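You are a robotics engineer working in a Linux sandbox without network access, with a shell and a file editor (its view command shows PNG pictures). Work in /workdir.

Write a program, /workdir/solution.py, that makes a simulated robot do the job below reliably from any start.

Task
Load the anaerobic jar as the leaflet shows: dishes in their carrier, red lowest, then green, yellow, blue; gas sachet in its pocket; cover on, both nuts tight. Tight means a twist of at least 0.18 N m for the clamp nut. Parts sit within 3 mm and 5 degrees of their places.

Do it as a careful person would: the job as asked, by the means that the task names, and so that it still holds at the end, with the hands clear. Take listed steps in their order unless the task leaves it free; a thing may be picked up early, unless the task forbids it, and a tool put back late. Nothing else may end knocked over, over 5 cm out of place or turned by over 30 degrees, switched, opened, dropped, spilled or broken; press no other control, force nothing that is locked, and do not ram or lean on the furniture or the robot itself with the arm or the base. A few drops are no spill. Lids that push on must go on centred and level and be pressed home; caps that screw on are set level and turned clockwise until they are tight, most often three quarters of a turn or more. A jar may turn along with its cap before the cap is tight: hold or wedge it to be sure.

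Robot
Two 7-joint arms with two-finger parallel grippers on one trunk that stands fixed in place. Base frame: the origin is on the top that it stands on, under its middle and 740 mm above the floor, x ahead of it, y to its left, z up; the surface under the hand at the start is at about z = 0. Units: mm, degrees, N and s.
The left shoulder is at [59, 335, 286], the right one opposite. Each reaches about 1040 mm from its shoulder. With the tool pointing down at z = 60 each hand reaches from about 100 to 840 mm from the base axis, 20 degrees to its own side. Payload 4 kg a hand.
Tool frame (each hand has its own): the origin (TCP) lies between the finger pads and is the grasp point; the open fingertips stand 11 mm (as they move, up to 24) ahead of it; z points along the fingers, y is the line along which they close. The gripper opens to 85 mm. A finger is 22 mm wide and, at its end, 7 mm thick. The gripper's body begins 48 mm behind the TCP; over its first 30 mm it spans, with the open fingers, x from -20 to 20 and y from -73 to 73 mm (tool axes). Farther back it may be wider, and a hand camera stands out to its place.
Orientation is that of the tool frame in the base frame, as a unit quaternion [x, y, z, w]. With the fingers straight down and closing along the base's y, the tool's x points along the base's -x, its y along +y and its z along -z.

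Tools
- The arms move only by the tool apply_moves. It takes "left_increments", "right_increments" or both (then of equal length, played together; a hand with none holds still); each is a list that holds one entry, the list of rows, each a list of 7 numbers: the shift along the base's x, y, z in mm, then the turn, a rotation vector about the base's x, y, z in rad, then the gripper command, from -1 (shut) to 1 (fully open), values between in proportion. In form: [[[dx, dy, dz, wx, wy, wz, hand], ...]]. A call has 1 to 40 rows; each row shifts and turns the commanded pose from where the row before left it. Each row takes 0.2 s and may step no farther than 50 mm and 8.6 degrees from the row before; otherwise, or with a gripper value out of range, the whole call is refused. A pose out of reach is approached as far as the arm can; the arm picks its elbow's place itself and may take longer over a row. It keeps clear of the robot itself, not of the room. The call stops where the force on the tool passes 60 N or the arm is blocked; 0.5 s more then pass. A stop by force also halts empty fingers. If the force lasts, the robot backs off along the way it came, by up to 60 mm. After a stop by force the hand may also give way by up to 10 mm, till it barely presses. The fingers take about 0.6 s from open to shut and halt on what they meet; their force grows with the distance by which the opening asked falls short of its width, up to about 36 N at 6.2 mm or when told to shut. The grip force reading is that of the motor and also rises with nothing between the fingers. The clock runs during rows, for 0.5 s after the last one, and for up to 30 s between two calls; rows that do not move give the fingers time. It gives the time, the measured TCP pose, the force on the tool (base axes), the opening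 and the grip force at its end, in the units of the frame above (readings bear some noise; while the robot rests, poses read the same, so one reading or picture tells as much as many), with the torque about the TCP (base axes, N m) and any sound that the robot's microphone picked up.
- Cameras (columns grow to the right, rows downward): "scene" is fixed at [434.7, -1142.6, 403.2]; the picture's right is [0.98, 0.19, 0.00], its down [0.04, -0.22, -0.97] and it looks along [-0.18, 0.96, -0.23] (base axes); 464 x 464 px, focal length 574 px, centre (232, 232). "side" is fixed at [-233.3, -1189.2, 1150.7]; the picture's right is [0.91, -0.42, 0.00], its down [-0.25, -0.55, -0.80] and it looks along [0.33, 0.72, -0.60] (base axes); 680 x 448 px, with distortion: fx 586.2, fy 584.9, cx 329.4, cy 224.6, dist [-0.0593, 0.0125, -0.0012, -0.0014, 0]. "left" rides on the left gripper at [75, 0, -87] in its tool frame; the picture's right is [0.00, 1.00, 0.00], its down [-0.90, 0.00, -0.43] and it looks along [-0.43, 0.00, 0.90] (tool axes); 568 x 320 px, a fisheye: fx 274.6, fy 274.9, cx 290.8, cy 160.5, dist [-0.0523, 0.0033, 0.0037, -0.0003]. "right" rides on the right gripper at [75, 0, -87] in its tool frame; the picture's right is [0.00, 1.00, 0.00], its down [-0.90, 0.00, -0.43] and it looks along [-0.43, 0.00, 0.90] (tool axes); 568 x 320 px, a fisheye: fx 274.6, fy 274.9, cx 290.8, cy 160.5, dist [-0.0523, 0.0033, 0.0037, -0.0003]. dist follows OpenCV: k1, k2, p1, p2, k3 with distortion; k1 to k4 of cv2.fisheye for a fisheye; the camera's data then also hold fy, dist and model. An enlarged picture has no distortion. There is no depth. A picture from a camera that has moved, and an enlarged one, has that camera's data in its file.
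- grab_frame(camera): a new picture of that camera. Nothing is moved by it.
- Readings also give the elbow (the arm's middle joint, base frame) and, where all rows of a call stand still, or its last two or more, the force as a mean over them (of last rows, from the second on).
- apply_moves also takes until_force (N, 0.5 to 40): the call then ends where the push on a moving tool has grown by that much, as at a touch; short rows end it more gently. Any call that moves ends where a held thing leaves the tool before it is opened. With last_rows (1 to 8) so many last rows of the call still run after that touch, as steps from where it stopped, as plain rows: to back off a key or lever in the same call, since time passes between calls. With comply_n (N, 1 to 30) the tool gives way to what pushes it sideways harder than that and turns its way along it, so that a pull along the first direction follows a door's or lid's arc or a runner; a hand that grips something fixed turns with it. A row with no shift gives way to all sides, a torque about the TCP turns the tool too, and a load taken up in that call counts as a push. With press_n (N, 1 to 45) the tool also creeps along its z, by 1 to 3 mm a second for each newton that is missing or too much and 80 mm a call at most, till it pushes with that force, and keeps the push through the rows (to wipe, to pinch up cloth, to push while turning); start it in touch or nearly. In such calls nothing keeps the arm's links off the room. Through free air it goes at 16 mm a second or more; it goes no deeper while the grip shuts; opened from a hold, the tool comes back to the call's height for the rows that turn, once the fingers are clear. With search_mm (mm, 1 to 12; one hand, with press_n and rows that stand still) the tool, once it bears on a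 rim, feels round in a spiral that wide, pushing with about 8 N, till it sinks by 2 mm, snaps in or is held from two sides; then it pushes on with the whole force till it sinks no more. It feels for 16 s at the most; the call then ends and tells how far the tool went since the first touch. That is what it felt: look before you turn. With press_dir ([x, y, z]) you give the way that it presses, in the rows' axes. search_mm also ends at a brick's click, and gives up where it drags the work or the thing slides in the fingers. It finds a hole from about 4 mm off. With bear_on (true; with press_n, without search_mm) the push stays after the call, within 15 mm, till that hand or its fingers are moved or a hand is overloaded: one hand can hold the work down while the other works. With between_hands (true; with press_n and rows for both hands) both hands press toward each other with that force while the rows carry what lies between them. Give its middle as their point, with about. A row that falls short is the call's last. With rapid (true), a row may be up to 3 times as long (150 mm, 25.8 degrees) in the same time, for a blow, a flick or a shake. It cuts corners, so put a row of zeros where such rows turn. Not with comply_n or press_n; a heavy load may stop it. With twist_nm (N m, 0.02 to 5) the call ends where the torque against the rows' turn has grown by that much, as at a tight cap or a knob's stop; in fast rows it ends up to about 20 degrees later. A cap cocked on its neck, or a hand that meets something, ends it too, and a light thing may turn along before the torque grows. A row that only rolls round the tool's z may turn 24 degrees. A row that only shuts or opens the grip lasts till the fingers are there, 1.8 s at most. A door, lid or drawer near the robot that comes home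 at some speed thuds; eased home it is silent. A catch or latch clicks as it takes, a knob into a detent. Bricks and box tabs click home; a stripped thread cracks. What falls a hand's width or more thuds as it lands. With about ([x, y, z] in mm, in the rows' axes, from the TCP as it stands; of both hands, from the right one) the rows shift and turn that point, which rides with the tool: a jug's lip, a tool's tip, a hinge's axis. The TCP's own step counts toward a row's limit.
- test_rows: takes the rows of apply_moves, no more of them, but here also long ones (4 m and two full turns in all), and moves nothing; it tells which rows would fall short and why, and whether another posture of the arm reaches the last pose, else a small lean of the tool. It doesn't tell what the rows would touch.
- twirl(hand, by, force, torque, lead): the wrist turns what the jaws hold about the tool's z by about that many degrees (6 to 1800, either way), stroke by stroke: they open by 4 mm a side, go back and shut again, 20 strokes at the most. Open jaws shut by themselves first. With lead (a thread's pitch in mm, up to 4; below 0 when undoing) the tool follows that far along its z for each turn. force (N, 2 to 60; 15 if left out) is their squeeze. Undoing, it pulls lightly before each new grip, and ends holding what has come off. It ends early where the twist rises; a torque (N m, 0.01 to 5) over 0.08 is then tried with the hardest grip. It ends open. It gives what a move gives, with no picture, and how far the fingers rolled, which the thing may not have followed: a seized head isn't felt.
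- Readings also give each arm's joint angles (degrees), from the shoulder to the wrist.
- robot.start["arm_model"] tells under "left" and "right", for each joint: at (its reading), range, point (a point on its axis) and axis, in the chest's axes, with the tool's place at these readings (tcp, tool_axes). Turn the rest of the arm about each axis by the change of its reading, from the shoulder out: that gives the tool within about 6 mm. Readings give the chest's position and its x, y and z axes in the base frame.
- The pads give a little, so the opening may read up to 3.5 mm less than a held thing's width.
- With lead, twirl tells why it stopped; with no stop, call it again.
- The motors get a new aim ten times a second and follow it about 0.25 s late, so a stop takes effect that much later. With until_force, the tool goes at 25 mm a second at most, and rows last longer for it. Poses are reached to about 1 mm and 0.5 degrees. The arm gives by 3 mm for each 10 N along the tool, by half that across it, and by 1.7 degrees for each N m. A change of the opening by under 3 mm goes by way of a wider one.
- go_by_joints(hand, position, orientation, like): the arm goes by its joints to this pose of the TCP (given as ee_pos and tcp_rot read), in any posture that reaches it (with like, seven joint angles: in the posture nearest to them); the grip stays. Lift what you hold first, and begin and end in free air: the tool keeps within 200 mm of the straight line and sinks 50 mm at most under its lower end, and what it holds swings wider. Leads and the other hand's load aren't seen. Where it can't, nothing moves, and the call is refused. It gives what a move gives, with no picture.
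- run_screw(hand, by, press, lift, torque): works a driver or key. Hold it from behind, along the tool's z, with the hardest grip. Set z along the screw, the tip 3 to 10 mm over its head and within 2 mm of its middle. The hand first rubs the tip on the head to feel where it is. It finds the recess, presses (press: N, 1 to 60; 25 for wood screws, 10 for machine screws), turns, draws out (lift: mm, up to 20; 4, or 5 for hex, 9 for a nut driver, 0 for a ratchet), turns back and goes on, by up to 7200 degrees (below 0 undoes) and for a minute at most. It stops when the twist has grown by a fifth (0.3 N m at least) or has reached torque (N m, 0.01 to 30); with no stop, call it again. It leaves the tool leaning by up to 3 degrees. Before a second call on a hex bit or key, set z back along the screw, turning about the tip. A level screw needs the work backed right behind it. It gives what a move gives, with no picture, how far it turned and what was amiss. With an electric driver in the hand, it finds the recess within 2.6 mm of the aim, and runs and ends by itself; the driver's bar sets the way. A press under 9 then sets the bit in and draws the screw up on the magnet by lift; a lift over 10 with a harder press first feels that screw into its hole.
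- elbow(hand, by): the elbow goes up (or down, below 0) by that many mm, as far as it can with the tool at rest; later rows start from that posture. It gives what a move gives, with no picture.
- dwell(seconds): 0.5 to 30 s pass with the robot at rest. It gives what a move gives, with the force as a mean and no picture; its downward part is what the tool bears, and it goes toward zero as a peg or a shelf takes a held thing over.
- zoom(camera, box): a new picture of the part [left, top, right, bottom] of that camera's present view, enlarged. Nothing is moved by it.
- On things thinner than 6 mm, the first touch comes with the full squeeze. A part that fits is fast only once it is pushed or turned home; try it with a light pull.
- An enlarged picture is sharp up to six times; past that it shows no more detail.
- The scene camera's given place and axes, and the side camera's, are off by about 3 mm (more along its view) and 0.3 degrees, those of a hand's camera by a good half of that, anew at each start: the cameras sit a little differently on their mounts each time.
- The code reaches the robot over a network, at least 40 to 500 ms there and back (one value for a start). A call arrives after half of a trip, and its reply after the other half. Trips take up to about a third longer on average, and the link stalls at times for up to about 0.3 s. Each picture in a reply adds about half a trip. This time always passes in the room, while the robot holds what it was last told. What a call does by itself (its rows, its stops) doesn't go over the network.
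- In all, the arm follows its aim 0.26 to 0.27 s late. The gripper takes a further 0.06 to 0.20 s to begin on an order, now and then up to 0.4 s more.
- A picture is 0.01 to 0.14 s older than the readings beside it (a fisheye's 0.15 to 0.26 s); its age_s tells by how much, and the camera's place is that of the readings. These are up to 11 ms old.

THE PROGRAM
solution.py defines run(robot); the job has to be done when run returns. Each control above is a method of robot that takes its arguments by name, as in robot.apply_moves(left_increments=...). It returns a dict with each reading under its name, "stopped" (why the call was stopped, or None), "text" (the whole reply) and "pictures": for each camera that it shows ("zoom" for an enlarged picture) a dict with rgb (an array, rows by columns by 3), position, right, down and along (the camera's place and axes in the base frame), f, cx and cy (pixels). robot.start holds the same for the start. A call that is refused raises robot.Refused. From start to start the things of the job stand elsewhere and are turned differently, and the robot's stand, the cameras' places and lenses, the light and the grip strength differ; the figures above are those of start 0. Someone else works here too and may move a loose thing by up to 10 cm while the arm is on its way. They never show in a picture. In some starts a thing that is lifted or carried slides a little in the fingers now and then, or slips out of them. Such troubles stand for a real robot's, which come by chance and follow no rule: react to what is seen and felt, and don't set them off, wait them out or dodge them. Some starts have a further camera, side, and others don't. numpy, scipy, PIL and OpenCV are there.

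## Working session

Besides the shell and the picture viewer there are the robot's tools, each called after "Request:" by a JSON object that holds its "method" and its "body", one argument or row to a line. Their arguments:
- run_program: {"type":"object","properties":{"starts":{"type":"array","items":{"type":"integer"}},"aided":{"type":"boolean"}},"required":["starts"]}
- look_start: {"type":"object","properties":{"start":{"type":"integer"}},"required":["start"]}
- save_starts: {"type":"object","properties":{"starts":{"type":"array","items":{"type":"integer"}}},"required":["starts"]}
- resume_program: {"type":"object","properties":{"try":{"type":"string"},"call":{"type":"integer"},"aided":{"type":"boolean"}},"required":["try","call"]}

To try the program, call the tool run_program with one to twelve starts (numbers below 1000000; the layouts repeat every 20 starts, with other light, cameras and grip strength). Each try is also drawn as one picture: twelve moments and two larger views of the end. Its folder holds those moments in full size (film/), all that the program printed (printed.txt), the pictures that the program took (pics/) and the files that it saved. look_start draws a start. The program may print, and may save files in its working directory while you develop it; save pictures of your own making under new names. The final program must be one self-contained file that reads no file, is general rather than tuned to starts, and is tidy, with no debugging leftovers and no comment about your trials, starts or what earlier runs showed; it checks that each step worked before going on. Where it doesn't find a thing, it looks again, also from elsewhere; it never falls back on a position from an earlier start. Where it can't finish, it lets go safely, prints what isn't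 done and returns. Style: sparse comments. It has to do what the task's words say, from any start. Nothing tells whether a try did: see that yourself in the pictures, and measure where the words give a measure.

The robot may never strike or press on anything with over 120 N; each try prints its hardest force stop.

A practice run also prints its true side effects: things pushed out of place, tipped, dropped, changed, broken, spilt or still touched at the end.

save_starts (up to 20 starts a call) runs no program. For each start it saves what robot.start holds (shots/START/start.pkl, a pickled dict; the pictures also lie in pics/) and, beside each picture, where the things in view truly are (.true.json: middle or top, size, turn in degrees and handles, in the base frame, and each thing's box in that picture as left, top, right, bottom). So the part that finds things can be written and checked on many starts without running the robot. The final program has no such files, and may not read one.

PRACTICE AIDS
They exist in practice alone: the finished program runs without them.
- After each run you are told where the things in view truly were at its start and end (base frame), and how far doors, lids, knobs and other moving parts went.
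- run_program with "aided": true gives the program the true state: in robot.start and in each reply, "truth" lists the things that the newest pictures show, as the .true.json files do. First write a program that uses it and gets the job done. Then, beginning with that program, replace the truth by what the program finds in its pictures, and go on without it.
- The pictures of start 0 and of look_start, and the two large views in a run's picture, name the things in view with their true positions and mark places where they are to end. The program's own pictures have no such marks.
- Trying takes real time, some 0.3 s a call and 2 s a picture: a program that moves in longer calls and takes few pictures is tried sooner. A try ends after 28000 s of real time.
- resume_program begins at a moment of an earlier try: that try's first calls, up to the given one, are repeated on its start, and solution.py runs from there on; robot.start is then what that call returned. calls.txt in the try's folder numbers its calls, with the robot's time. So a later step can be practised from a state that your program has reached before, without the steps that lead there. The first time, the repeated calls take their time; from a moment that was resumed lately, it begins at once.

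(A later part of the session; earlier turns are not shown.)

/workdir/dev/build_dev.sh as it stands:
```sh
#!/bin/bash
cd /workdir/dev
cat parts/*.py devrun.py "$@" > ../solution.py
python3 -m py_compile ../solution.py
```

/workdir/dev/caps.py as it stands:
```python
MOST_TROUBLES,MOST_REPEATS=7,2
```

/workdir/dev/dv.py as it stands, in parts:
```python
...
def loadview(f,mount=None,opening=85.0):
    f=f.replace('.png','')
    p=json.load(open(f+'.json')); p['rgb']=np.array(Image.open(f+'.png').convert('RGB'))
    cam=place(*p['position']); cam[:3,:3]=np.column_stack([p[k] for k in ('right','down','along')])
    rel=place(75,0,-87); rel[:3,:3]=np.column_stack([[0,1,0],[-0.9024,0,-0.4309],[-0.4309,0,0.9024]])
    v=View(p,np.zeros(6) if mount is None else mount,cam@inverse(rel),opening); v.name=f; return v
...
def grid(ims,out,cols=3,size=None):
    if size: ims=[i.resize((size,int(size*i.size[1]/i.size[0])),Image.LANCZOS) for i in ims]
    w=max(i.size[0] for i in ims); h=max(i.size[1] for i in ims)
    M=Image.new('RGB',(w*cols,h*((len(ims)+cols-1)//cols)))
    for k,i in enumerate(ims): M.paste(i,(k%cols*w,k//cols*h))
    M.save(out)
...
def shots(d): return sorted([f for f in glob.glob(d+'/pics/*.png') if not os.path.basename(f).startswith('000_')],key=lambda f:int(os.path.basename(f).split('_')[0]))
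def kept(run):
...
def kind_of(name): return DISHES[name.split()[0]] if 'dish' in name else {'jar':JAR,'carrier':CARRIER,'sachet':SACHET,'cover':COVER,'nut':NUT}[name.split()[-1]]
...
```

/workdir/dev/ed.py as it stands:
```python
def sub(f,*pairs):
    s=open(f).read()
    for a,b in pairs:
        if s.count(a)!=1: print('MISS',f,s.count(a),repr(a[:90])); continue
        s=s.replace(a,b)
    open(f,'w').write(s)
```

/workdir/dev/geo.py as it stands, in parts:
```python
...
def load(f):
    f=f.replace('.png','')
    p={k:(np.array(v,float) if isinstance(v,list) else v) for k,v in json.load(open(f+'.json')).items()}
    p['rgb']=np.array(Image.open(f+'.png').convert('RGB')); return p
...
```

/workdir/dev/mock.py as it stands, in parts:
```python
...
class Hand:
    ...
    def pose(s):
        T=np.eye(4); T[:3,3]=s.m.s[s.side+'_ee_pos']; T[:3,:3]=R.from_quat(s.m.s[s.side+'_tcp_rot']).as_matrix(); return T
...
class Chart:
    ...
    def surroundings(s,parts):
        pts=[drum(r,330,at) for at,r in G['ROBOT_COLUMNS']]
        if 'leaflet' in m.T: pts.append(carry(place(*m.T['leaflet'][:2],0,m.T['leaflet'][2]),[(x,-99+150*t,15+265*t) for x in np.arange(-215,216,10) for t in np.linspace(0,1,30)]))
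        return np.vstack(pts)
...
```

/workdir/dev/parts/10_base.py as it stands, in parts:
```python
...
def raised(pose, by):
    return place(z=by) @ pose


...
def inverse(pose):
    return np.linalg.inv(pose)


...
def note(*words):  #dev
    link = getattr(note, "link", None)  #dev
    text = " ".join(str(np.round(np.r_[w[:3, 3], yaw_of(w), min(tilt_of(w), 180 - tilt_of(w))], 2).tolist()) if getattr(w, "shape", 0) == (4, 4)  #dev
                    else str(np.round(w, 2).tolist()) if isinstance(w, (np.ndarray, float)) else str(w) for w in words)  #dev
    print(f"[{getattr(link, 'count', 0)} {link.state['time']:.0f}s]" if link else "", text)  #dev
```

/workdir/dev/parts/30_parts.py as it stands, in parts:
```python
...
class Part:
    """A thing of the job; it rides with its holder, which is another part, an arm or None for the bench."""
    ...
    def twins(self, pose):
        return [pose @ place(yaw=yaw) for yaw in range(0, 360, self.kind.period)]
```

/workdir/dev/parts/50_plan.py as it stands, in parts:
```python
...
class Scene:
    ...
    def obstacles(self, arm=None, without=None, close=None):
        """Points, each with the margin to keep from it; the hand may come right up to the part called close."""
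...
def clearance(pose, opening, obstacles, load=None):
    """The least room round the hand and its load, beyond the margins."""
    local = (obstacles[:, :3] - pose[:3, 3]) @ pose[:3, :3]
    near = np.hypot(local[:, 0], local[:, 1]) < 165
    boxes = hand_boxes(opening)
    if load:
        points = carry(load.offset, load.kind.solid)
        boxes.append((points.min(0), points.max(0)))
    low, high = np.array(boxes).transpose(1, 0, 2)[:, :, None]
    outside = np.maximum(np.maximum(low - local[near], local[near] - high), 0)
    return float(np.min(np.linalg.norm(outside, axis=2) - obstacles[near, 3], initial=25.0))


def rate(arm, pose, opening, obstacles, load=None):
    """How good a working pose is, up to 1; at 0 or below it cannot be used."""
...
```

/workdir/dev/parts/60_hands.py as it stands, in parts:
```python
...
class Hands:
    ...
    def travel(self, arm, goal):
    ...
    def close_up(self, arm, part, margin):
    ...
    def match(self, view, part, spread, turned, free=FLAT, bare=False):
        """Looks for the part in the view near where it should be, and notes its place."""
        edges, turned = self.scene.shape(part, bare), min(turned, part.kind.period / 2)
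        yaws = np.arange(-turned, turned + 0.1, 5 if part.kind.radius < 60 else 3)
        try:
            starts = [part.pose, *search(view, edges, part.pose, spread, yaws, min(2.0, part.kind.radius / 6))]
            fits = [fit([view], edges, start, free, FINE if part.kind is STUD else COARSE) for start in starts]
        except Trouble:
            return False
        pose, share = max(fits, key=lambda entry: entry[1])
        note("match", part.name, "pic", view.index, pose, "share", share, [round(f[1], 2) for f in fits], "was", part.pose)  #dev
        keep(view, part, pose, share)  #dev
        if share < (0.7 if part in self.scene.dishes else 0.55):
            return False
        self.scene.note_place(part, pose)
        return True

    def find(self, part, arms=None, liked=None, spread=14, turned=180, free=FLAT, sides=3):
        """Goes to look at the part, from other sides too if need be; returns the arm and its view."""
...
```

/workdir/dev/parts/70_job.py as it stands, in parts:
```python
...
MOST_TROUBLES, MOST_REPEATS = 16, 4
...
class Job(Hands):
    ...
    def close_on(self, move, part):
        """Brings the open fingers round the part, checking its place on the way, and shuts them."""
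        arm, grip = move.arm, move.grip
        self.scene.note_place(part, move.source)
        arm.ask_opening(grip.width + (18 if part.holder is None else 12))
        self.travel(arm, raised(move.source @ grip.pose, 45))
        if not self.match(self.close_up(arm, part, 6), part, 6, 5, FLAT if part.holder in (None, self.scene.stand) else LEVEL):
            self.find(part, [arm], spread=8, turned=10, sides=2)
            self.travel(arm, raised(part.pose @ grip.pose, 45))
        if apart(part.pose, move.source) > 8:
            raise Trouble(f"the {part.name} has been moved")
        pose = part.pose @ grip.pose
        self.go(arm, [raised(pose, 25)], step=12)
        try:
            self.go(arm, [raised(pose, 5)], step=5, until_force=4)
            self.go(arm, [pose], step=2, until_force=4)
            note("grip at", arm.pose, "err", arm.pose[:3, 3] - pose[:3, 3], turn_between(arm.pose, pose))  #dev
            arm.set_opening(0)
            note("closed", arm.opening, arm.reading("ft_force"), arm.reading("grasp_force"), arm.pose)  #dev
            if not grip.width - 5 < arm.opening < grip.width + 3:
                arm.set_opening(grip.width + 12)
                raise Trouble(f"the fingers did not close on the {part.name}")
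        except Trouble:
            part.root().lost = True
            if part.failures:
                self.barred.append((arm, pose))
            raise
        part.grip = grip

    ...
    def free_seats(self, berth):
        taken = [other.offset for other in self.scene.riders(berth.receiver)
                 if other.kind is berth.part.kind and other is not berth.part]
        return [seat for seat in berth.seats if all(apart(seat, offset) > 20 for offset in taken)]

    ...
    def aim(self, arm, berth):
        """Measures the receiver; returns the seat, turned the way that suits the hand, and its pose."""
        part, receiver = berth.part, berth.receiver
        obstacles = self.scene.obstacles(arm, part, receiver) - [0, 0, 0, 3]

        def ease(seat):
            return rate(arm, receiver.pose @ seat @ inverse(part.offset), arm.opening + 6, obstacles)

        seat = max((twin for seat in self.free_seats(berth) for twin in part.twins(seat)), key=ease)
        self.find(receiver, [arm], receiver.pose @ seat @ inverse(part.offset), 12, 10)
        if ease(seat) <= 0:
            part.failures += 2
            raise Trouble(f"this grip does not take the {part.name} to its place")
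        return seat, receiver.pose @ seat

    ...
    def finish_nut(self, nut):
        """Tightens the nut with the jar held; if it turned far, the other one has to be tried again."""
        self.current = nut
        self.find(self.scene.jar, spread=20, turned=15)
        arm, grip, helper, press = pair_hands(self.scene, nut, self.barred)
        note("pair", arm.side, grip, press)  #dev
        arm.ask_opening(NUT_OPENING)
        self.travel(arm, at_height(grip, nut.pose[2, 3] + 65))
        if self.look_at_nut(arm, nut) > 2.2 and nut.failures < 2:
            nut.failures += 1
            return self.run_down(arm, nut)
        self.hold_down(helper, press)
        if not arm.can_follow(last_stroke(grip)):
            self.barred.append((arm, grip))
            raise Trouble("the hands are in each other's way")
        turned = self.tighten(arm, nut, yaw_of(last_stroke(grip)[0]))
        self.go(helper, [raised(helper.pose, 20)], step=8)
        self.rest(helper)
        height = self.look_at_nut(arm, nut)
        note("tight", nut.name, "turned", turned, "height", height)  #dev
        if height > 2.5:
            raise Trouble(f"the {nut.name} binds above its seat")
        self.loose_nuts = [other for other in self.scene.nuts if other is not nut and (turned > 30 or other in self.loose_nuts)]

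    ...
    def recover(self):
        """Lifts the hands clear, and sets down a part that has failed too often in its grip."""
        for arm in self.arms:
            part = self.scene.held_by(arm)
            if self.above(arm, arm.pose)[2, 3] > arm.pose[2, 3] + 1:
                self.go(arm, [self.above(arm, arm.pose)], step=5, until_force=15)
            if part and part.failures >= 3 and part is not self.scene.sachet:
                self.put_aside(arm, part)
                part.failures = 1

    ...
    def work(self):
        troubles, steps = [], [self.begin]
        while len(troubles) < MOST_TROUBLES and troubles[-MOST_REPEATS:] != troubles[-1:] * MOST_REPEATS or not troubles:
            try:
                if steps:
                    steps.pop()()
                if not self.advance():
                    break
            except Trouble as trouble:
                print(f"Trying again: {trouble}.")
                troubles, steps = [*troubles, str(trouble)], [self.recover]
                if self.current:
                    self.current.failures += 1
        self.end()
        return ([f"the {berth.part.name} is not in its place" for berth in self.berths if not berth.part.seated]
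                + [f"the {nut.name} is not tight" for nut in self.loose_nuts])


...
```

```bash
cd /workdir/dev; python3 - <<'E'
from ed import sub
sub('parts/50_plan.py',
('''    outside = np.maximum(np.maximum(low - local[near], local[near] - high), 0)
    return float(np.min(np.linalg.norm(outside, axis=2) - obstacles[near, 3], initial=25.0))''',
'''    outside = np.maximum(low - local[near], local[near] - high)
    distance = np.linalg.norm(np.maximum(outside, 0), axis=2) + np.minimum(outside.max(2), 0)
    return float(np.min(distance - obstacles[near, 3], initial=25.0))'''))
sub('parts/60_hands.py',
('''        pose, share = max(fits, key=lambda entry: entry[1])
''','''        pose, share = max(fits, key=lambda entry: entry[1] * (abs(entry[0][2, 3] - part.pose[2, 3]) < 9))
'''))
sub('parts/70_job.py',
('''            self.travel(arm, raised(part.pose @ grip.pose, 45))
        if apart''','''            self.travel(arm, raised(part.pose @ grip.pose, 45))
            self.match(self.close_up(arm, part, 6), part, 6, 5)
        if apart'''),
('''        self.loose_nuts = [other for other in self.scene.nuts if other is not nut and (turned > 30 or other in self.loose_nuts)]''',
'''        self.loose_nuts = [other for other in self.scene.nuts if other is not nut and (turned > 15 or other in self.loose_nuts)]'''),
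('''        self.find(receiver, [arm], receiver.pose @ seat @ inverse(part.offset), 12, 10)
''','''        note("aim", part.name, seat, [round(ease(twin), 2) for twin in part.twins(seat)][:2])  #dev
        self.find(receiver, [arm], receiver.pose @ seat @ inverse(part.offset), 12, 10)
'''),
('''        while len(troubles) < MOST_TROUBLES and troubles[-MOST_REPEATS:] != troubles[-1:] * MOST_REPEATS or not troubles:
''','''        while len(troubles) < MOST_TROUBLES:
'''),
('''                if self.current:
                    self.current.failures += 1
''','''                if self.current:
                    self.current.failures += 1
                if troubles[-MOST_REPEATS:].count(str(trouble)) == MOST_REPEATS:
                    break
'''))
E
echo "MOST_TROUBLES,MOST_REPEATS=8,3" > caps.py
./build_dev.sh caps.py; (timeout 550 python3 mock.py 0 1 2 3 4 5 6 7 8 9 > /tmp/m1.txt 2>&1 &  timeout 550 python3 mock.py 10 11 12 13 14 15 16 17 18 19 > /tmp/m2.txt 2>&1; wait); cat /tmp/m1.txt /tmp/m2.txt | cut -c1-200 | paste - - -; for i in $(seq 0 19); do grep -E "aim sachet|plan sachet" /tmp/mocklog$i.txt | cut -d']' -f2- | tr '\n' ' '; echo; done
```

```text
== 0	The jar is loaded and closed.	   True 926 s 77 pics 590 calls 3 detours 0 14 []
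== 1	The jar is loaded and closed.	   True 929 s 75 pics 582 calls 2 detours 0 14 []
== 2	The jar is loaded and closed.	   True 953 s 77 pics 603 calls 3 detours 0 15 []
== 3	The jar is loaded and closed.	   True 882 s 73 pics 561 calls 1 detours 0 12 []
== 4	The jar is loaded and closed.	   True 964 s 77 pics 605 calls 3 detours 0 14 []
== 5	The jar is loaded and closed.	   True 919 s 75 pics 578 calls 2 detours 0 14 []
== 6	The jar is loaded and closed.	   True 971 s 77 pics 606 calls 2 detours 1 12 []
== 7	The jar is loaded and closed.	   True 949 s 77 pics 595 calls 3 detours 0 14 []
== 8	The jar is loaded and closed.	   True 986 s 79 pics 618 calls 4 detours 0 13 []
== 9	The jar is loaded and closed.	   True 901 s 73 pics 568 calls 1 detours 0 11 []
== 10	The jar is loaded and closed.	   True 906 s 73 pics 568 calls 1 detours 0 13 []
== 11	The jar is loaded and closed.	   True 932 s 77 pics 592 calls 3 detours 0 16 []
== 12	The jar is loaded and closed.	   True 875 s 73 pics 561 calls 1 detours 0 12 []
== 13	The jar is loaded and closed.	   True 965 s 79 pics 614 calls 4 detours 0 14 []
== 14	The jar is loaded and closed.	   True 932 s 73 pics 577 calls 0 detours 1 14 []
== 15	The jar is loaded and closed.	   True 971 s 77 pics 606 calls 3 detours 0 14 []
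== 16	The jar is loaded and closed.	   True 887 s 75 pics 572 calls 2 detours 0 12 []
== 17	The jar is loaded and closed.	   True 956 s 79 pics 605 calls 4 detours 0 14 []
== 18	The jar is loaded and closed.	   True 841 s 73 pics 547 calls 1 detours 0 13 []
== 19	The jar is loaded and closed.	   True 839 s 71 pics 541 calls 0 detours 0 12 []
 plan sachet 0.68 ('left', -28)  aim sachet [0.0, 39.0, 8.0, -0.0, 0.0] [np.float64(0.91), -1.0] 
 plan sachet 0.79 ('right', -14)  aim sachet [0.0, 39.0, 8.0, -0.0, 0.0] [np.float64(0.92), -1.0] 
 plan sachet 0.79 ('right', -14)  aim sachet [0.0, 39.0, 8.0, -0.0, 0.0] [np.float64(0.92), -1.0] 
 plan sachet 0.68 ('right', -28)  aim sachet [0.0, 39.0, 8.0, -0.0, 0.0] [np.float64(0.91), -1.0] 
 plan sachet 0.83 ('left', 0)  aim sachet [0.0, 39.0, 8.0, -0.0, 0.0] [np.float64(0.89), np.float64(0.73)] 
 plan sachet 0.69 ('right', -14)  aim sachet [0.0, 39.0, 8.0, -0.0, 0.0] [np.float64(0.84), -1.0] 
 plan sachet 0.44 ('right', 0)  aim sachet [0.0, 39.0, 8.0, -0.0, 0.0] [np.float64(0.52), np.float64(0.23)] 
 plan sachet 0.77 ('left', 14)  aim sachet [0.0, 39.0, 8.0, -0.0, 0.0] [np.float64(0.92), -1.0] 
 plan sachet 0.59 ('right', -28)  aim sachet [0.0, 39.0, 8.0, -0.0, 0.0] [np.float64(0.91), -1.0] 
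 plan sachet 0.84 ('right', 0)  aim sachet [0.0, 39.0, 8.0, -0.0, 0.0] [np.float64(0.89), np.float64(0.66)] 
 plan sachet 0.68 ('right', -28)  aim sachet [0.0, 39.0, 8.0, -0.0, 0.0] [np.float64(0.91), -1.0] 
 plan sachet 0.75 ('right', -14)  aim sachet [0.0, 39.0, 8.0, -0.0, 0.0] [np.float64(0.89), -1.0] 
 plan sachet 0.79 ('right', -14)  aim sachet [0.0, 39.0, 8.0, -0.0, 0.0] [np.float64(0.92), -1.0] 
 plan sachet 0.79 ('right', -14)  aim sachet [0.0, 39.0, 8.0, -0.0, 0.0] [np.float64(0.92), -1.0] 
 plan sachet 0.84 ('right', 0)  aim sachet [0.0, 39.0, 8.0, -0.0, 0.0] [np.float64(0.89), np.float64(0.65)] 
 plan sachet 0.82 ('left', 0)  aim sachet [0.0, 39.0, 8.0, -0.0, 0.0] [np.float64(0.89), np.float64(0.86)] 
 plan sachet 0.84 ('left', 0)  aim sachet [0.0, 39.0, 8.0, -0.0, 0.0] [np.float64(0.89), np.float64(0.59)] 
 plan sachet 0.84 ('right', 0)  aim sachet [0.0, 39.0, 8.0, -0.0, 0.0] [np.float64(0.89), np.float64(0.86)] 
 plan sachet 0.68 ('right', -28)  aim sachet [0.0, 39.0, 8.0, -0.0, 0.0] [np.float64(0.91), -1.0] 
 plan sachet 0.71 ('right', -14)  aim sachet [0.0, 39.0, 8.0, -0.0, 0.0] [np.float64(0.92), -1.0] 
```

```bash
cd /workdir/dev; python3 - <<'E'
from ed import sub
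sub('parts/70_job.py',
('''        obstacles = self.scene.obstacles(arm, part, receiver) - [0, 0, 0, 3]

        def ease(seat):
            return rate(arm, receiver.pose @ seat @ inverse(part.offset), arm.opening + 6, obstacles)

        seat = max((twin for seat in self.free_seats(berth) for twin in part.twins(seat)), key=ease)
        note("aim", part.name, seat, [round(ease(twin), 2) for twin in part.twins(seat)][:2])  #dev
''','''        obstacles = self.scene.obstacles(arm, part, receiver)

        def ease(seat):
            pose = receiver.pose @ seat @ inverse(part.offset)
            return sum(max(0, rate(arm, pose, arm.opening + 6, obstacles - [0, 0, 0, slack])) for slack in (0, 1.5, 3))

        seat = max((twin for seat in self.free_seats(berth) for twin in part.twins(seat)), key=ease)
        note("aim", part.name, seat, np.array([ease(twin) for twin in part.twins(seat)][:2]))  #dev
'''),
('''part.failures >= 3 and part is not self.scene.sachet:''','''part.failures >= 3:'''))
E
./build_dev.sh caps.py; (timeout 550 python3 mock.py 4 6 15 > /tmp/m1.txt 2>&1 &  timeout 550 python3 mock.py 17 14 > /tmp/m2.txt 2>&1; wait); cat /tmp/m1.txt /tmp/m2.txt | cut -c1-200 | paste - - -; for i in 4 6 15 17; do grep -E "aim " /tmp/mocklog$i.txt | sed 's/.*aim//; s/\[.*\] \[/[/' | tr '\n' ' '; echo; done
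```

```text
== 4	The jar is loaded and closed.	   True 964 s 77 pics 605 calls 3 detours 0 14 []
== 6	The jar is loaded and closed.	   True 971 s 77 pics 606 calls 2 detours 1 19 []
== 15	The jar is loaded and closed.	   True 971 s 77 pics 606 calls 3 detours 0 16 []
== 17	The jar is loaded and closed.	   True 956 s 79 pics 605 calls 4 detours 0 16 []
== 14	The jar is loaded and closed.	   True 932 s 73 pics 577 calls 0 detours 1 17 []
 red dish [2.64]  green dish [2.64]  yellow dish [2.19]  blue dish [2.74]  carrier [2.87]  sachet [2.61, 0.73]  cover [3.0, 2.78]  first nut [2.76, 2.76]  second nut [2.76, 2.76] 
 red dish [2.52]  green dish [2.64]  yellow dish [2.74]  blue dish [2.74]  carrier [2.87]  sachet [1.52, 0.23]  cover [3.0, 2.74]  first nut [2.76, 2.76]  second nut [2.76, 2.76] 
 red dish [2.64]  green dish [2.64]  yellow dish [2.74]  blue dish [2.74]  carrier [2.87]  sachet [2.61, 0.86]  cover [3.0, 1.61]  first nut [2.76, 2.76]  second nut [2.76, 2.76] 
 red dish [2.64]  green dish [2.64]  yellow dish [2.74]  blue dish [2.74]  carrier [2.87]  sachet [2.61, 0.86]  cover [3.0, 2.99]  first nut [2.76, 2.76]  second nut [2.76, 2.76] 
```

Request:
{"method": "run_program", "body": {
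  "starts": [46,47]
}}

```text
start 46: the program ran to its end; ended at 646 s after 393 calls; force stops 0; side effects: none; picture: runs/021_start46/film.png
truly, at the start (base frame, mm): anaerobic jar middle [436.0, 204.0, 69.0], turned -51.0 degrees; dish carrier middle [264.0, 359.0, 50.0], turned 11.0 degrees; culture dish middle [151.0, 437.0, 8.0], turned 20.0 degrees; culture dish middle [433.0, 425.0, 8.0], turned -145.0 degrees; culture dish middle [134.0, 233.0, 8.0], turned -165.0 degrees; culture dish middle [186.0, 45.0, 8.0], turned 10.0 degrees; gas sachet middle [290.0, -204.0, 53.0], turned -93.0 degrees; jar cover middle [448.0, -175.0, 18.0], turned -176.0 degrees; clamp nut middle [176.0, -31.0, 9.0], turned 61.0 degrees; clamp nut middle [458.0, 5.0, 9.0], turned 52.0 degrees; jar leaflet middle [703.0, 42.0, 133.0], turned -91.0 degrees; sachet stand middle [290.0, -204.0, 15.0], turned -93.0 degrees
truly, at the end (base frame, mm): anaerobic jar middle [436.0, 204.0, 69.0], turned -51.0 degrees; dish carrier middle [429.0, 197.0, 58.0], turned -51.0 degrees; culture dish middle [426.0, 196.0, 19.0], turned -51.0 degrees; culture dish middle [426.0, 195.0, 33.0], turned -52.0 degrees; culture dish middle [426.0, 196.0, 48.0], turned -52.0 degrees; culture dish middle [426.0, 195.0, 63.0], turned -51.0 degrees; gas sachet middle [466.0, 229.0, 56.0], turned -51.0 degrees; jar cover middle [460.0, -160.0, 18.0], turned 120.0 degrees; clamp nut middle [176.0, -31.0, 9.0], turned 61.0 degrees; clamp nut middle [458.0, 5.0, 9.0], turned 52.0 degrees; silicone bung middle [290.0, -440.0, 16.0], turned -90.0 degrees; float bell middle [370.0, -360.0, 18.0], turned -90.0 degrees; fermentation flask middle [340.0, -600.0, 83.0], turned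 -90.0 degrees; sachet stand middle [290.0, -204.0, 15.0], turned -93.0 degrees
Trying again: the left arm was stopped: stopped in row 5 (left hand): the force on the tool changed by as much as was asked; the commanded pose now lies on the 
Trying again: the left hand has no way there.
Trying again: the left hand has no way there.
Trying again: the left hand has no way there.
Not done: the cover is not in its place; the first nut is not in its place; the second nut is not in its place; the first nut is not tight; the second nut is no

start 47: the program ran to its end; ended at 1284 s after 705 calls; force stops 0; side effects: none; picture: runs/021_start47/film.png
truly, at the start (base frame, mm): anaerobic jar middle [360.0, 50.0, 69.0], turned -90.0 degrees; dish carrier middle [431.0, 220.0, 50.0], turned 3.0 degrees; culture dish middle [275.0, 277.0, 8.0], turned 104.0 degrees; culture dish middle [58.0, 125.0, 8.0], turned -154.0 degrees; culture dish middle [533.0, 133.0, 8.0], turned 176.0 degrees; culture dish middle [201.0, -67.0, 8.0], turned -167.0 degrees; gas sachet middle [201.0, -202.0, 53.0], turned -115.0 degrees; jar cover middle [429.0, -189.0, 18.0], turned -62.0 degrees; clamp nut middle [200.0, 74.0, 9.0], turned 85.0 degrees; clamp nut middle [215.0, 345.0, 9.0], turned 88.0 degrees; jar leaflet middle [694.0, -72.0, 133.0], turned -85.0 degrees; sachet stand middle [201.0, -202.0, 15.0], turned -115.0 degrees
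truly, at the end (base frame, mm): anaerobic jar middle [359.0, 52.0, 69.0], turned -92.0 degrees; dish carrier middle [348.0, 52.0, 58.0], turned -92.0 degrees; culture dish middle [344.0, 52.0, 19.0], turned -92.0 degrees; culture dish middle [345.0, 50.0, 33.0], turned -92.0 degrees; culture dish middle [344.0, 51.0, 48.0], turned -91.0 degrees; culture dish middle [345.0, 51.0, 63.0], turned -92.0 degrees; gas sachet middle [398.0, 51.0, 56.0], turned -92.0 degrees; jar cover middle [359.0, 53.0, 136.0], turned -92.0 degrees; clamp nut middle [361.0, 135.0, 136.0], turned -25.0 degrees; clamp nut middle [356.0, -31.0, 136.0], turned 129.0 degrees; float bell middle [370.0, -410.0, 18.0], turned -90.0 degrees; silicone bung middle [290.0, -490.0, 16.0], turned -90.0 degrees; fermentation flask middle [340.0, -650.0, 83.0], turned -90.0 degrees; sachet stand middle [201.0, -202.0, 15.0], turned -115.0 degrees
Trying again: the yellow dish slipped out of the fingers.
The jar is loaded and closed.
```

```bash
cd /workdir; grep -vE "guesses|truth" runs/021_start46/log.txt | awk '/seated carrier/,0' | cut -c1-210; grep -E "Trying" -B8 runs/021_start46/log.txt | head -30 | cut -c1-230
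```

```text
[289 469s] seated carrier [0.43, 1.74, 0.0, 0.19, 0.0]
[289 469s] plan sachet 0.48 ('left', 0)
[292 474s]    elbow left [68.62, 64.08, -14.61] -> [21.62, 24.47, -1.55] roll -77.57
[293 478s] left at [298.4, -189.3, 156.0, -1.95, 0.41] elbow off [64.0, 23.0, -12.0] y 93.0 roll -117
[294 478s] match sachet pic 51 [290.27, -194.21, 5.0, 87.32, 0.0] share 0.57 [0.43, 0.57, 0.46, 0.33] was [292.8, -189.71, 5.0, 87.79, 0.0]
[296 482s]    STOP apply_moves stopped in row 5 (left hand): the force on the tool changed by as much as was asked; the commanded pose now li
Trying again: the left arm was stopped: stopped in row 5 (left hand): the force on the tool changed by as much as was asked; the commanded pose now lies on the row's line, as far along as the tool got.
[299 486s]    elbow left [67.53, 28.64, -10.71] -> [47.42, 19.95, -4.87] roll -116.98
[301 493s] left at [244.6, 329.8, 398.3, 89.84, 0.36] elbow off [3.0, 31.0, -1.0] y 361.6 roll -90
[305 498s] left at [335.5, 350.4, 398.5, -179.89, 0.26] elbow off [1.0, 3.0, 1.0] y 330.3 roll -4
[308 501s] left at [353.8, 121.5, 400.2, 179.66, 0.47] elbow off [10.0, 19.0, -1.0] y 321.5 roll 35
[312 506s] left at [356.0, 249.9, 399.6, -90.16, 0.26] elbow off [4.0, 5.0, 1.0] y 337.3 roll 105
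[318 516s]    elbow right [-11.42, -131.95, -13.95] -> [-3.91, -17.51, -1.67] roll 107.54
[319 518s] right at [244.7, -329.8, 400.2, -89.84, 0.16] elbow off [-2.0, 14.0, -1.0] y -315.5 roll 90
[323 523s] right at [335.1, -351.1, 399.8, -179.77, 0.36] elbow off [-2.0, 4.0, -1.0] y -323.0 roll 4
[326 526s] right at [352.8, -118.8, 399.7, -179.89, 0.16] elbow off [21.0, -27.0, -3.0] y -329.7 roll -35
[330 531s] right at [354.5, -248.5, 400.4, 90.32, 0.47] elbow off [-1.0, -5.0, 3.0] y -337.2 roll -105
[333 535s] right at [292.6, -202.4, 173.0, 120.25, 0.16] elbow off [19.0, -25.0, -0.0] y -334.6 roll -89
[334 535s] match sachet pic 60 [290.8, -205.06, 5.0, 86.74, 0.0] share 1.0 [0.1, 1.0, 1.0, 0.65] was [291.0, -201.0, 5.0, -0.0, 0.0]
[334 535s] plan sachet 0.45 ('right', 0)
[336 540s] right at [284.0, -204.0, 156.8, 176.68, 0.26] elbow off [23.0, -38.0, -3.0] y -342.4 roll -32
[337 540s] match sachet pic 61 [290.9, -204.67, 5.0, -92.82, 0.0] share 1.0 [1.0, 1.0, 0.65, 0.6] was [290.8, -205.06, 5.0, -93.26, 0.0]
[340 544s] grip at [285.1, -203.6, 111.4, 177.14, 0.26] err [0.19, 0.78, 0.71] [-0.23, 0.12, 0.05]
[341 545s] closed 39.9 [0.3, 0.3, -0.3] 28.2 [285.0, -203.6, 111.3, 177.14, 0.16]
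[342 546s] aim sachet [0.0, 39.0, 8.0, -0.0, 0.0] [1.59, 0.23]
[345 552s]    elbow right [76.16, -60.7, -13.47] -> [24.87, -24.26, -2.11] roll -24.16
[346 555s] right at [401.1, 175.9, 259.1, -141.21, 0.26] elbow off [37.0, -20.0, -7.0] y -106.6 roll -17
[347 555s] match jar pic 62 [436.06, 203.29, 0.0, -50.71, 0.0] share 0.87 [0.87, 0.86, 0.18, 0.17] was [435.76, 203.46, 0.0, -50.92, 0.0]
[349 559s] right at [461.9, 222.1, 255.2, -140.48, 0.51] elbow off [6.0, -6.0, 2.0] y -21.0 roll -15
[350 559s] in hand sachet pic 63 moved [0.17, 0.35, 0.39] [0.0, 0.08, -0.19] share 1.0
[352 564s]   lower 61 off [-0.82, -0.22, 60.31] [0.08, -0.21, -0.09] [0.3, 0.1, -0.3] 39.9
[353 566s]   lower 55.5 off [1.08, -0.02, 56.51] [-0.18, 0.19, -0.09] [0.2, -0.9, -0.2] 39.9
[354 568s]   lower 47 off [-0.62, 0.48, 45.41] [0.08, -0.21, -0.09] [0.2, 0.2, -1.3] 39.9
[355 570s]   lower 4 off [0.58, -0.72, 4.91] [-0.18, 0.19, 0.52] [-0.7, -0.3, 0.6] 39.9
[356 573s]    STOP apply_moves stopped in row 8 (right hand): the force on the tool changed by as much as was asked; the commanded pose now l
[356 573s]   lower -6 off [-0.62, 0.08, -0.39] [-0.18, 0.19, -0.09] [0.2, 0.2, 1.0] 39.9
[356 573s] left sachet -0.39
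[360 577s] match jar pic 64 [435.92, 203.15, 0.0, -50.72, 0.0] share 0.71 [0.71, 0.71, 0.22, 0.2] was [436.06, 203.29, 0.0, -50.71, 0.0]
[360 577s] match sachet pic 64 [466.09, 228.87, 8.0, -51.78, 0.0] share 0.91 [0.91, 0.9, 0.72, 0.59] was [466.11, 227.84, 8.0, -50.72, 0.0]
[360 577s] seated sachet [-0.81, 0.63, 0.0, -1.06, 0.0]
[360 577s] plan cover 1.0 ('left', 0)
[362 580s]    elbow right [62.31, -32.93, -30.95] -> [26.38, -16.71, -9.06] roll -14.93
[369 601s] left at [450.9, -173.3, 81.2, 93.81, 0.11] elbow off [40.0, 27.0, -6.0] y 80.1 roll -34
[370 601s] match cover pic 65 [447.83, -174.99, 0.0, -176.32, 0.0] share 0.85 [0.83, 0.85, 0.41, 0.28] was [449.72, -174.3, 0.0, -176.34, 0.0]
[373 605s] grip at [447.7, -176.5, 38.5, 93.89, 0.26] err [-0.13, -1.51, 0.6] [0.07, 0.25, -0.21]
[374 607s] closed 27.7 [-0.2, 0.0, -0.1] 29.4 [447.7, -176.5, 38.7, 93.89, 0.26]
[375 608s] aim cover [0.0, 0.0, 118.0, -0.0, 0.0] [3.0, 2.75]
Trying again: the left hand has no way there.
[376 614s] aim cover [0.0, 0.0, 118.0, -0.0, 0.0] [3.0, 2.75]
Trying again: the left hand has no way there.
[376 614s] aim cover [0.0, 0.0, 118.0, -0.0, 0.0] [3.0, 2.75]
Trying again: the left hand has no way there.
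[378 619s] left at [459.3, -160.2, 79.0, 30.27, 0.11] elbow off [65.0, 44.0, -16.0] y 105.2 roll -99
[379 619s] in hand cover pic 66 moved [-0.52, -0.03, -0.44] [0.1, 0.25, -0.09] share 0.93
[380 622s]   lower 8 off [-1.26, -0.06, 9.05] [-0.07, -0.1, -0.15] [-0.1, 0.0, -1.6] 27.7
[385 627s]   lower 2.5 off [-0.46, -0.16, 3.25] [0.15, -0.04, -0.26] [0.1, 0.0, -2.6] 27.7
[386 629s]    STOP apply_moves stopped in row 6 (left hand): the force on the tool changed by as much as was asked; the commanded pose now li
[386 629s]   lower -6 off [-0.46, -0.56, 0.65] [0.15, -0.04, -0.26] [-0.7, 0.4, -2.5] 27.7
[390 633s]    elbow left [59.31, 46.8, -17.05] -> [14.34, 10.38, -0.88] roll -98.51
Not done: the cover is not in its place; the first nut is not in its place; the second nut is not in its place; the first nut is not tight; the second nut is not tight.
[289 469s] match jar pic 50 [435.76, 203.46, 0.0, -50.92, 0.0] share 0.82 [0.81, 0.81, 0.82, 0.17] was [436.23, 203.46, 0.0, -50.69, 0.0]
[289 469s] match carrier pic 50 [426.36, 195.27, 8.0, -50.72, 0.0] share 0.62 [0.61, 0.62, 0.34, 0.26] was [424.74, 194.51, 8.0, -50.92, 0.0]
[289 469s] seated carrier [0.43, 1.74, 0.0, 0.19, 0.0]
[289 469s] plan sachet 0.48 ('left', 0)
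[292 474s]    elbow left [68.62, 64.08, -14.61] -> [21.62, 24.47, -1.55] roll -77.57
[293 478s] left at [298.4, -189.3, 156.0, -1.95, 0.41] elbow off [64.0, 23.0, -12.0] y 93.0 roll -117
[294 478s] match sachet pic 51 [290.27, -194.21, 5.0, 87.32, 0.0] share 0.57 [0.43, 0.57, 0.46, 0.33] was [292.8, -189.71, 5.0, 87.79, 0.0]
[296 482s]    STOP apply_moves stopped in row 5 (left hand): the force on the tool changed by as much as was asked; the commanded pose now li
Trying again: the left arm was stopped: stopped in row 5 (left hand): the force on the tool changed by as much as was asked; the commanded pose now lies on the row's line, as far along as the tool got.
--
[360 577s] seated sachet [-0.81, 0.63, 0.0, -1.06, 0.0]
[360 577s] plan cover 1.0 ('left', 0)
[362 580s]    elbow right [62.31, -32.93, -30.95] -> [26.38, -16.71, -9.06] roll -14.93
[369 601s] left at [450.9, -173.3, 81.2, 93.81, 0.11] elbow off [40.0, 27.0, -6.0] y 80.1 roll -34
[370 601s] match cover pic 65 [447.83, -174.99, 0.0, -176.32, 0.0] share 0.85 [0.83, 0.85, 0.41, 0.28] was [449.72, -174.3, 0.0, -176.34, 0.0]
[373 605s] grip at [447.7, -176.5, 38.5, 93.89, 0.26] err [-0.13, -1.51, 0.6] [0.07, 0.25, -0.21]
[374 607s] closed 27.7 [-0.2, 0.0, -0.1] 29.4 [447.7, -176.5, 38.7, 93.89, 0.26]
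[375 608s] aim cover [0.0, 0.0, 118.0, -0.0, 0.0] [3.0, 2.75]
Trying again: the left hand has no way there.
[376 614s] aim cover [0.0, 0.0, 118.0, -0.0, 0.0] [3.0, 2.75]
Trying again: the left hand has no way there.
[376 614s] aim cover [0.0, 0.0, 118.0, -0.0, 0.0] [3.0, 2.75]
Trying again: the left hand has no way there.
```

```bash
cd /workdir; grep -vE " at \[|lower|guesses|truth|elbow|grip at|closed" runs/021_start47/log.txt | cut -c1-170 | grep -E "Trying|SOUND|held thing|seated|left |in hand|tight|hold|screw (0|1)\.|match yellow|plan|detour"
```

```text
[41 62s] match yellow dish pic 10 [532.65, 131.54, 0.65, 176.44, 0.0] share 1.0 [0.62, 1.0, 0.71, 0.69] was [531.0, 132.0, 0.0, 0.0, 0.0]
[80 120s] calibrated left [-0.14, -0.12, -0.43, 0.32, 0.05, 0.16] [359.61, 49.98, 0.0, -90.03, 0.0] 0.92
[95 147s] plan red dish -1.0 None
[95 147s] detour 0.79 ('left', -14) [380.0, 360.0, 0.0, 0.0, 0.0]
[113 181s] in hand red dish pic 26 moved [-0.13, 0.04, -0.0] [-0.05, -0.03, -0.06] share 1.0
[116 187s]    STOP apply_moves stopped in row 6 (left hand): the force on the tool changed by as much as was asked; the commanded pose now li
[118 190s] plan red dish 0.85 ('left', 0)
[132 210s] in hand red dish pic 29 moved [0.09, 0.08, 0.36] [0.0, -0.02, 0.03] share 1.0
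[139 224s]    STOP apply_moves stopped in row 8 (left hand): the force on the tool changed by as much as was asked; the commanded pose now li
[139 224s] left red dish 0.04
[143 229s] seated red dish [-0.44, -1.09, -0.0, -0.18, 0.0]
[143 229s] plan green dish 0.48 ('right', 0)
[161 263s] in hand green dish pic 33 moved [0.25, 0.48, 0.4] [0.08, -0.08, -0.24] share 0.99
[168 276s] left green dish -0.41
[172 281s] seated green dish [1.48, -0.12, 0.0, -0.3, 0.0]
[172 281s] plan yellow dish -1.0 None
[172 281s] detour 0.86 ('right', 0) [500.0, 120.0, 0.0, 90.0, 0.0]
[177 294s] match yellow dish pic 35 [532.3, 132.85, 0.0, 176.47, 0.0] share 1.0 [1.0, 1.0, 0.55, 0.33] was [532.65, 131.54, 0.0, 176.44, 0.0]
[186 310s] in hand yellow dish pic 36 moved [-0.83, 0.08, 0.31] [0.01, 0.12, -3.64] share 0.95
[191 319s] plan yellow dish 0.88 ('left', 0)
[198 336s] match yellow dish pic 37 [499.71, 120.44, 0.0, 89.83, 0.0] share 0.94 [0.94, 0.94, 0.47, 0.53] was [500.0, 120.0, 0.0, 90.0, 0.0]
[205 346s]    STOP apply_moves stopped in row 8 (left hand): the held thing left the tool; the commanded pose is now the measured one
Trying again: the yellow dish slipped out of the fingers.
[243 400s] match yellow dish pic 46 [500.35, 119.0, 0.0, 76.65, 0.0] share 1.0 [0.69, 1.0, 0.7, 0.7] was [498.0, 120.0, 0.0, 0.0, 0.0]
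[243 400s] plan yellow dish 0.89 ('left', 0)
[250 417s] match yellow dish pic 47 [499.96, 119.01, 0.0, 76.54, 0.0] share 0.94 [0.94, 0.94, 0.49, 0.49] was [500.35, 119.0, 0.0, 76.65, 0.0]
[261 434s] in hand yellow dish pic 49 moved [0.08, 0.16, -0.26] [0.02, -0.1, -0.05] share 1.0
[268 447s]    STOP apply_moves stopped in row 8 (left hand): the force on the tool changed by as much as was asked; the commanded pose now li
[268 447s] left yellow dish 0.27
[272 453s] match yellow dish pic 50 [431.3, 216.45, 33.0, 3.07, 0.0] share 0.99 [0.99, 0.99, 0.55, 0.5] was [430.94, 216.67, 33.0, 3.26, 0.0]
[272 453s] seated yellow dish [0.35, -0.24, 0.0, -0.19, 0.0]
[272 453s] plan blue dish 0.83 ('left', 0)
[288 481s] in hand blue dish pic 53 moved [-0.65, -0.13, -0.45] [-0.11, -0.12, 0.35] share 0.99
[295 493s]    STOP apply_moves stopped in row 6 (left hand): the force on the tool changed by as much as was asked; the commanded pose now li
[295 493s] left blue dish 0.14
[299 498s] seated blue dish [0.35, 0.38, 0.0, 0.22, 0.0]
[299 498s] plan carrier 0.93 ('left', 0)
[314 519s] in hand carrier pic 57 moved [-0.65, -0.28, -0.06] [-0.24, 0.13, -0.39] share 0.96
[319 532s]    STOP apply_moves stopped in row 5 (left hand): the force on the tool changed by as much as was asked; the commanded pose now li
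[319 532s] left carrier 0.87
[323 537s] seated carrier [0.82, 0.7, 0.0, 0.46, 0.0]
[323 537s] plan sachet 0.78 ('left', 14)
[338 560s] in hand sachet pic 61 moved [-0.49, -0.32, 0.78] [0.03, 0.25, -0.31] share 0.95
[344 574s]    STOP apply_moves stopped in row 8 (left hand): the force on the tool changed by as much as was asked; the commanded pose now li
[344 574s] left sachet -0.97
[348 579s] seated sachet [0.65, 0.94, 0.0, -0.12, 0.0]
[348 579s] plan cover 1.0 ('left', 0)
[363 601s] in hand cover pic 65 moved [-0.16, -0.22, 1.84] [-0.37, -0.06, -0.29] share 0.88
[373 614s]    STOP apply_moves stopped in row 7 (left hand): the force on the tool changed by as much as was asked; the commanded pose now li
[373 614s] left cover 0.86
[377 618s] seated cover [0.0, 0.01, 0.0, 0.01, 0.0]
[377 618s] plan first nut 0.89 ('left', 0)
[395 648s] in hand first nut pic 70 moved [-0.67, -0.26, -0.36] [0.01, -0.19, -0.76] share 0.99
[403 658s]    STOP apply_moves stopped in row 6 (left hand): the force on the tool changed by as much as was asked; the commanded pose now li
[403 658s] left first nut 9.06
[449 774s] screw 1.9 turned 239 [359.8, 135.6, 159.2, 26.82, 0.58] 25.1 [0.0, 2.5, 0.5] [0.11, 0.04, 0.0]
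[455 788s] screw 1.3 turned 240 [360.2, 135.6, 158.4, 26.96, 0.41] 25.8 [-0.9, 4.4, 0.7] [0.02, -0.06, -0.04]
[461 805s]    STOP apply_moves stopped in row 19 (left hand): the torque grew by the amount asked; the commanded pose is now the measured one
[461 805s] screw 0.7 turned 220 [359.8, 136.1, 157.6, 46.92, 0.26] 23.7 [-0.7, 1.6, -0.8] [-0.02, 0.08, -0.07]
[463 808s] plan second nut -1.0 None
[463 808s] detour 0.26 ('left', -28) [280.0, 200.0, 0.0, 0.0, 0.0]
[476 833s] in hand second nut pic 73 moved [0.1, 0.22, 0.38] [-0.01, -1.23, -0.14] share 1.0
[481 840s]    STOP apply_moves stopped in row 5 (left hand): the force on the tool changed by as much as was asked; the commanded pose now li
[483 843s] plan second nut 0.47 ('left', 0)
[504 879s] in hand second nut pic 77 moved [-0.27, 0.02, -0.34] [-0.01, -0.07, 4.34] share 0.98
[512 889s]    STOP apply_moves stopped in row 6 (left hand): the force on the tool changed by as much as was asked; the commanded pose now li
[512 889s] left second nut 9.24
[564 1019s] screw 1.5 turned 240 [357.0, -31.1, 158.5, 9.4, 0.26] 25.4 [-2.2, -2.0, 0.6] [-0.2, 0.0, -0.04]
[570 1035s]    STOP apply_moves stopped in row 19 (left hand): the torque grew by the amount asked; the commanded pose is now the measured one
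[570 1035s] screw 0.9 turned 215 [355.7, -31.1, 158.9, 35.17, 0.34] 25.4 [0.1, -1.1, 0.2] [0.03, 0.02, -0.04]
[576 1043s] pair left [359.2, 135.94, 157.1, -150.0, 0.0] [343.32, -9.88, 153.15, 88.61, 35.0]
[587 1067s] hold [343.5, -10.1, 153.7, 88.65, 35.05] [0.18, -0.22, 0.55] [-1.8, -1.5, 14.0]
[592 1074s] screw 1.1 turned 5 [359.8, 134.5, 157.3, -109.28, 0.23] 26.1 [-0.2, 0.6, 0.3] [0.0, -0.03, 0.3]
[600 1089s] tight first nut turned 5.0 height 0.88
[616 1123s]    STOP apply_moves stopped in row 6 (left hand): the force on the tool changed by as much as was asked; the commanded pose now li
[617 1125s] hold [347.0, 114.7, 153.7, -91.0, 35.41] [0.48, -0.43, 0.55] [-0.4, 0.9, 13.9]
[622 1131s] screw 1.1 turned 5 [356.0, -31.0, 157.8, -169.9, 0.32] 24.3 [0.7, 0.4, -0.5] [0.06, 0.05, 0.03]
[623 1132s] screw 1.1 turned 5 [356.1, -30.9, 157.8, -175.07, 0.32] 24.3 [-2.1, 0.3, 0.6] [0.0, 0.0, 0.05]
[624 1134s] screw 1.1 turned 10 [356.1, -30.9, 157.8, 174.84, 0.16] 23.8 [1.0, -0.5, -0.1] [0.12, 0.08, 0.13]
[625 1135s] screw 1.0 turned 5 [356.2, -30.8, 157.8, 170.24, 0.11] 23.8 [0.0, -2.3, 0.4] [-0.19, -0.07, 0.09]
[626 1136s] screw 1.0 turned 5 [356.2, -30.8, 157.8, 165.18, 0.11] 23.8 [0.1, -1.3, 0.6] [-0.13, 0.14, 0.22]
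[627 1138s] screw 1.0 turned 5 [356.2, -30.8, 157.8, 160.3, 0.11] 23.8 [0.1, -1.2, 0.9] [-0.02, 0.06, 0.15]
[628 1139s] screw 1.0 turned 5 [356.1, -30.8, 157.8, 155.63, 0.11] 23.8 [0.3, -0.5, 0.6] [0.01, -0.07, 0.37]
[635 1152s] tight second nut turned 40.0 height 1.15
[638 1156s] pair left [359.94, 134.44, 157.1, -150.0, 0.0] [344.71, -10.08, 153.15, 89.01, 35.0]
[653 1190s] hold [344.2, -10.5, 153.8, 88.88, 35.23] [-0.51, -0.42, 0.65] [-1.3, -1.7, 12.4]
[658 1196s] screw 1.1 turned 4 [359.9, 134.5, 157.8, -109.54, 0.36] 25.8 [1.1, 1.8, 0.7] [0.0, -0.06, 0.26]
[659 1198s] screw 1.1 turned 6 [359.6, 133.6, 158.0, -115.32, 0.41] 25.8 [-1.0, -2.0, -2.3] [-0.07, -0.03, 0.22]
[660 1199s] screw 1.1 turned 5 [359.9, 133.9, 158.3, -120.0, 0.32] 25.5 [0.5, 0.7, -2.4] [0.0, 0.02, 0.17]
[661 1200s] screw 1.0 turned 5 [360.0, 134.1, 158.5, -124.97, 0.41] 24.9 [0.3, -0.4, -2.5] [-0.06, -0.03, 0.12]
[662 1202s] screw 1.0 turned 6 [359.8, 134.0, 158.6, -130.46, 0.32] 24.7 [-0.4, 0.8, -0.8] [-0.03, 0.0, -0.06]
[663 1203s] screw 1.0 turned 5 [359.8, 134.2, 158.7, -134.87, 0.16] 23.9 [-0.3, -2.3, -1.8] [-0.09, 0.09, 0.09]
[664 1204s] screw 1.0 turned 5 [360.2, 134.6, 158.7, -139.4, 0.11] 24.2 [0.3, 0.1, -0.2] [0.05, -0.01, 0.52]
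[672 1220s] tight first nut turned 35.0 height 0.86
[688 1254s]    STOP apply_moves stopped in row 6 (left hand): the force on the tool changed by as much as was asked; the commanded pose now li
[689 1256s] hold [347.8, 113.9, 153.7, -91.05, 35.41] [0.72, -0.88, 0.55] [-2.4, 1.2, 13.5]
[694 1262s] screw 1.4 turned 4 [356.2, -30.6, 158.6, -169.45, 0.11] 25.1 [-0.9, -0.7, 0.5] [-0.19, 0.04, 0.35]
[701 1276s] tight second nut turned 5.0 height 1.1
```

```bash
cd /workdir/dev; grep -E "match sachet" ../runs/021_start4[67]/log.txt | head -12 | cut -c1-200; grep -E "match (first|second) nut" ../runs/021_start47/log.txt | tail -9| cut -c1-150; cat > t2.py <<'E'
from dv import *
d='../runs/021_start46'; S=shots(d)
K=kept(21) if False else None
ks=pickle.load(open(d+'/kept.pkl','rb'))
ims=[]
for idx in (range(0,8),range(51,59)):
    views=[loadview(S[i]) for i in idx]
    print([os.path.basename(S[i]) for i in idx])
    c=Chart(views)
    parts=[]
    for k in {k['name']:k for k in ks if k['index']<(25 if idx[0]==0 else 61) and k['name']!='stud'}.values():
        p=Part(k['name'],kind_of(k['name'])); p.offset=k['pose']; parts.append(p)
    c.surroundings(parts)
    im=cv2.applyColorMap((c.top/345*255).astype(np.uint8),cv2.COLORMAP_JET)[...,::-1]
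    im=np.ascontiguousarray(im[::-1,::-1]); ims.append(Image.fromarray(im).resize((130*5,80*5),Image.NEAREST))
    if idx[0]: ims2=[Image.fromarray(v.rgb.astype(np.uint8)) for v in views]
grid(ims,'../pics/m.png',2); grid(ims2,'../pics/m2.png',3,430)
E
python3 t2.py
```

```text
../runs/021_start46/log.txt:[63 97s] match sachet pic 16 [292.8, -189.71, 9.4, 87.79, 0.0] share 0.81 [0.23, 0.74, 0.81, 0.84] was [294.0, -201.0, 5.0, -0.0, 0.0]
../runs/021_start46/log.txt:[294 478s] match sachet pic 51 [290.27, -194.21, 5.0, 87.32, 0.0] share 0.57 [0.43, 0.57, 0.46, 0.33] was [292.8, -189.71, 5.0, 87.79, 0.0]
../runs/021_start46/log.txt:[334 535s] match sachet pic 60 [290.8, -205.06, 5.0, 86.74, 0.0] share 1.0 [0.1, 1.0, 1.0, 0.65] was [291.0, -201.0, 5.0, -0.0, 0.0]
../runs/021_start46/log.txt:[337 540s] match sachet pic 61 [290.9, -204.67, 5.0, -92.82, 0.0] share 1.0 [1.0, 1.0, 0.65, 0.6] was [290.8, -205.06, 5.0, -93.26, 0.0]
../runs/021_start46/log.txt:[360 577s] match sachet pic 64 [466.09, 228.87, 8.0, -51.78, 0.0] share 0.91 [0.91, 0.9, 0.72, 0.59] was [466.11, 227.84, 8.0, -50.72, 0.0]
../runs/021_start47/log.txt:[57 84s] match sachet pic 15 [200.37, -201.76, 3.33, 65.16, 0.0] share 0.99 [0.16, 0.99, 0.63, 0.8] was [204.0, -201.0, 5.0, -0.0, 0.0]
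../runs/021_start47/log.txt:[326 543s] match sachet pic 59 [201.51, -202.82, 5.0, -115.65, 0.0] share 1.0 [1.0, 1.0, 0.69, 0.61] was [200.37, -201.76, 5.0, -114.84, 0.0]
../runs/021_start47/log.txt:[348 579s] match sachet pic 62 [399.78, 49.53, 8.0, -90.05, 0.0] share 1.0 [1.0, 1.0, 0.84, 0.76] was [398.84, 50.19, 8.0, -89.93, 0.0]
[517 901s] match second nut pic 78 [357.35, -30.46, 133.8, -101.4, 0.47] share 1.0 [1.0, 1.0, 1.0, 0.67] was [358.24, -30.06, 133.64, -95.08, 0.47]
[581 1052s] match first nut pic 80 [359.45, 134.52, 128.11, 37.91, 0.0] share 1.0 [1.0, 1.0, 1.0, 1.0] was [359.2, 135.94, 127.66, 30.55, 0.0]
[600 1089s] match first nut pic 81 [359.55, 134.53, 127.88, -112.54, 0.0] share 1.0 [1.0, 1.0, 1.0, 1.0] was [359.45, 134.52, 128.09, -124.28, 0.0]
[611 1110s] match second nut pic 83 [355.87, -30.83, 128.12, 43.47, 0.0] share 0.98 [0.98, 0.98, 0.98, 0.69] was [354.99, -29.94, 127.86, 19.11, 0.0]
[635 1152s] match second nut pic 84 [355.7, -30.81, 128.15, 134.04, 0.0] share 1.0 [1.0, 1.0, 1.0, 0.72] was [355.87, -30.83, 128.01, 140.63, 0.0]
[647 1175s] match first nut pic 86 [359.56, 134.6, 128.09, -112.39, 0.0] share 1.0 [1.0, 1.0, 0.92, 0.95] was [359.94, 134.44, 127.88, -112.14, 0.0]
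[672 1220s] match first nut pic 87 [360.57, 134.99, 127.86, -145.07, 0.0] share 1.0 [1.0, 1.0, 1.0, 0.69] was [359.56, 134.6, 128.0, -154.4, 0.0]
[683 1241s] match second nut pic 89 [355.52, -30.51, 128.37, 133.57, 0.0] share 0.98 [0.98, 0.98, 0.95, 0.75] was [355.85, -31.18, 128.15, 133.88, 0.0
[701 1276s] match second nut pic 90 [355.31, -30.6, 128.1, -170.75, 0.0] share 1.0 [0.99, 1.0, 1.0, 1.0] was [355.52, -30.51, 128.36, 175.55, 0.0]
['009_right.png', '013_right.png', '017_right.png', '021_right.png', '029_left.png', '033_left.png', '037_left.png', '041_left.png']
['343_left.png', '347_left.png', '350_left.png', '354_left.png', '361_right.png', '366_right.png', '369_right.png', '373_right.png']
```

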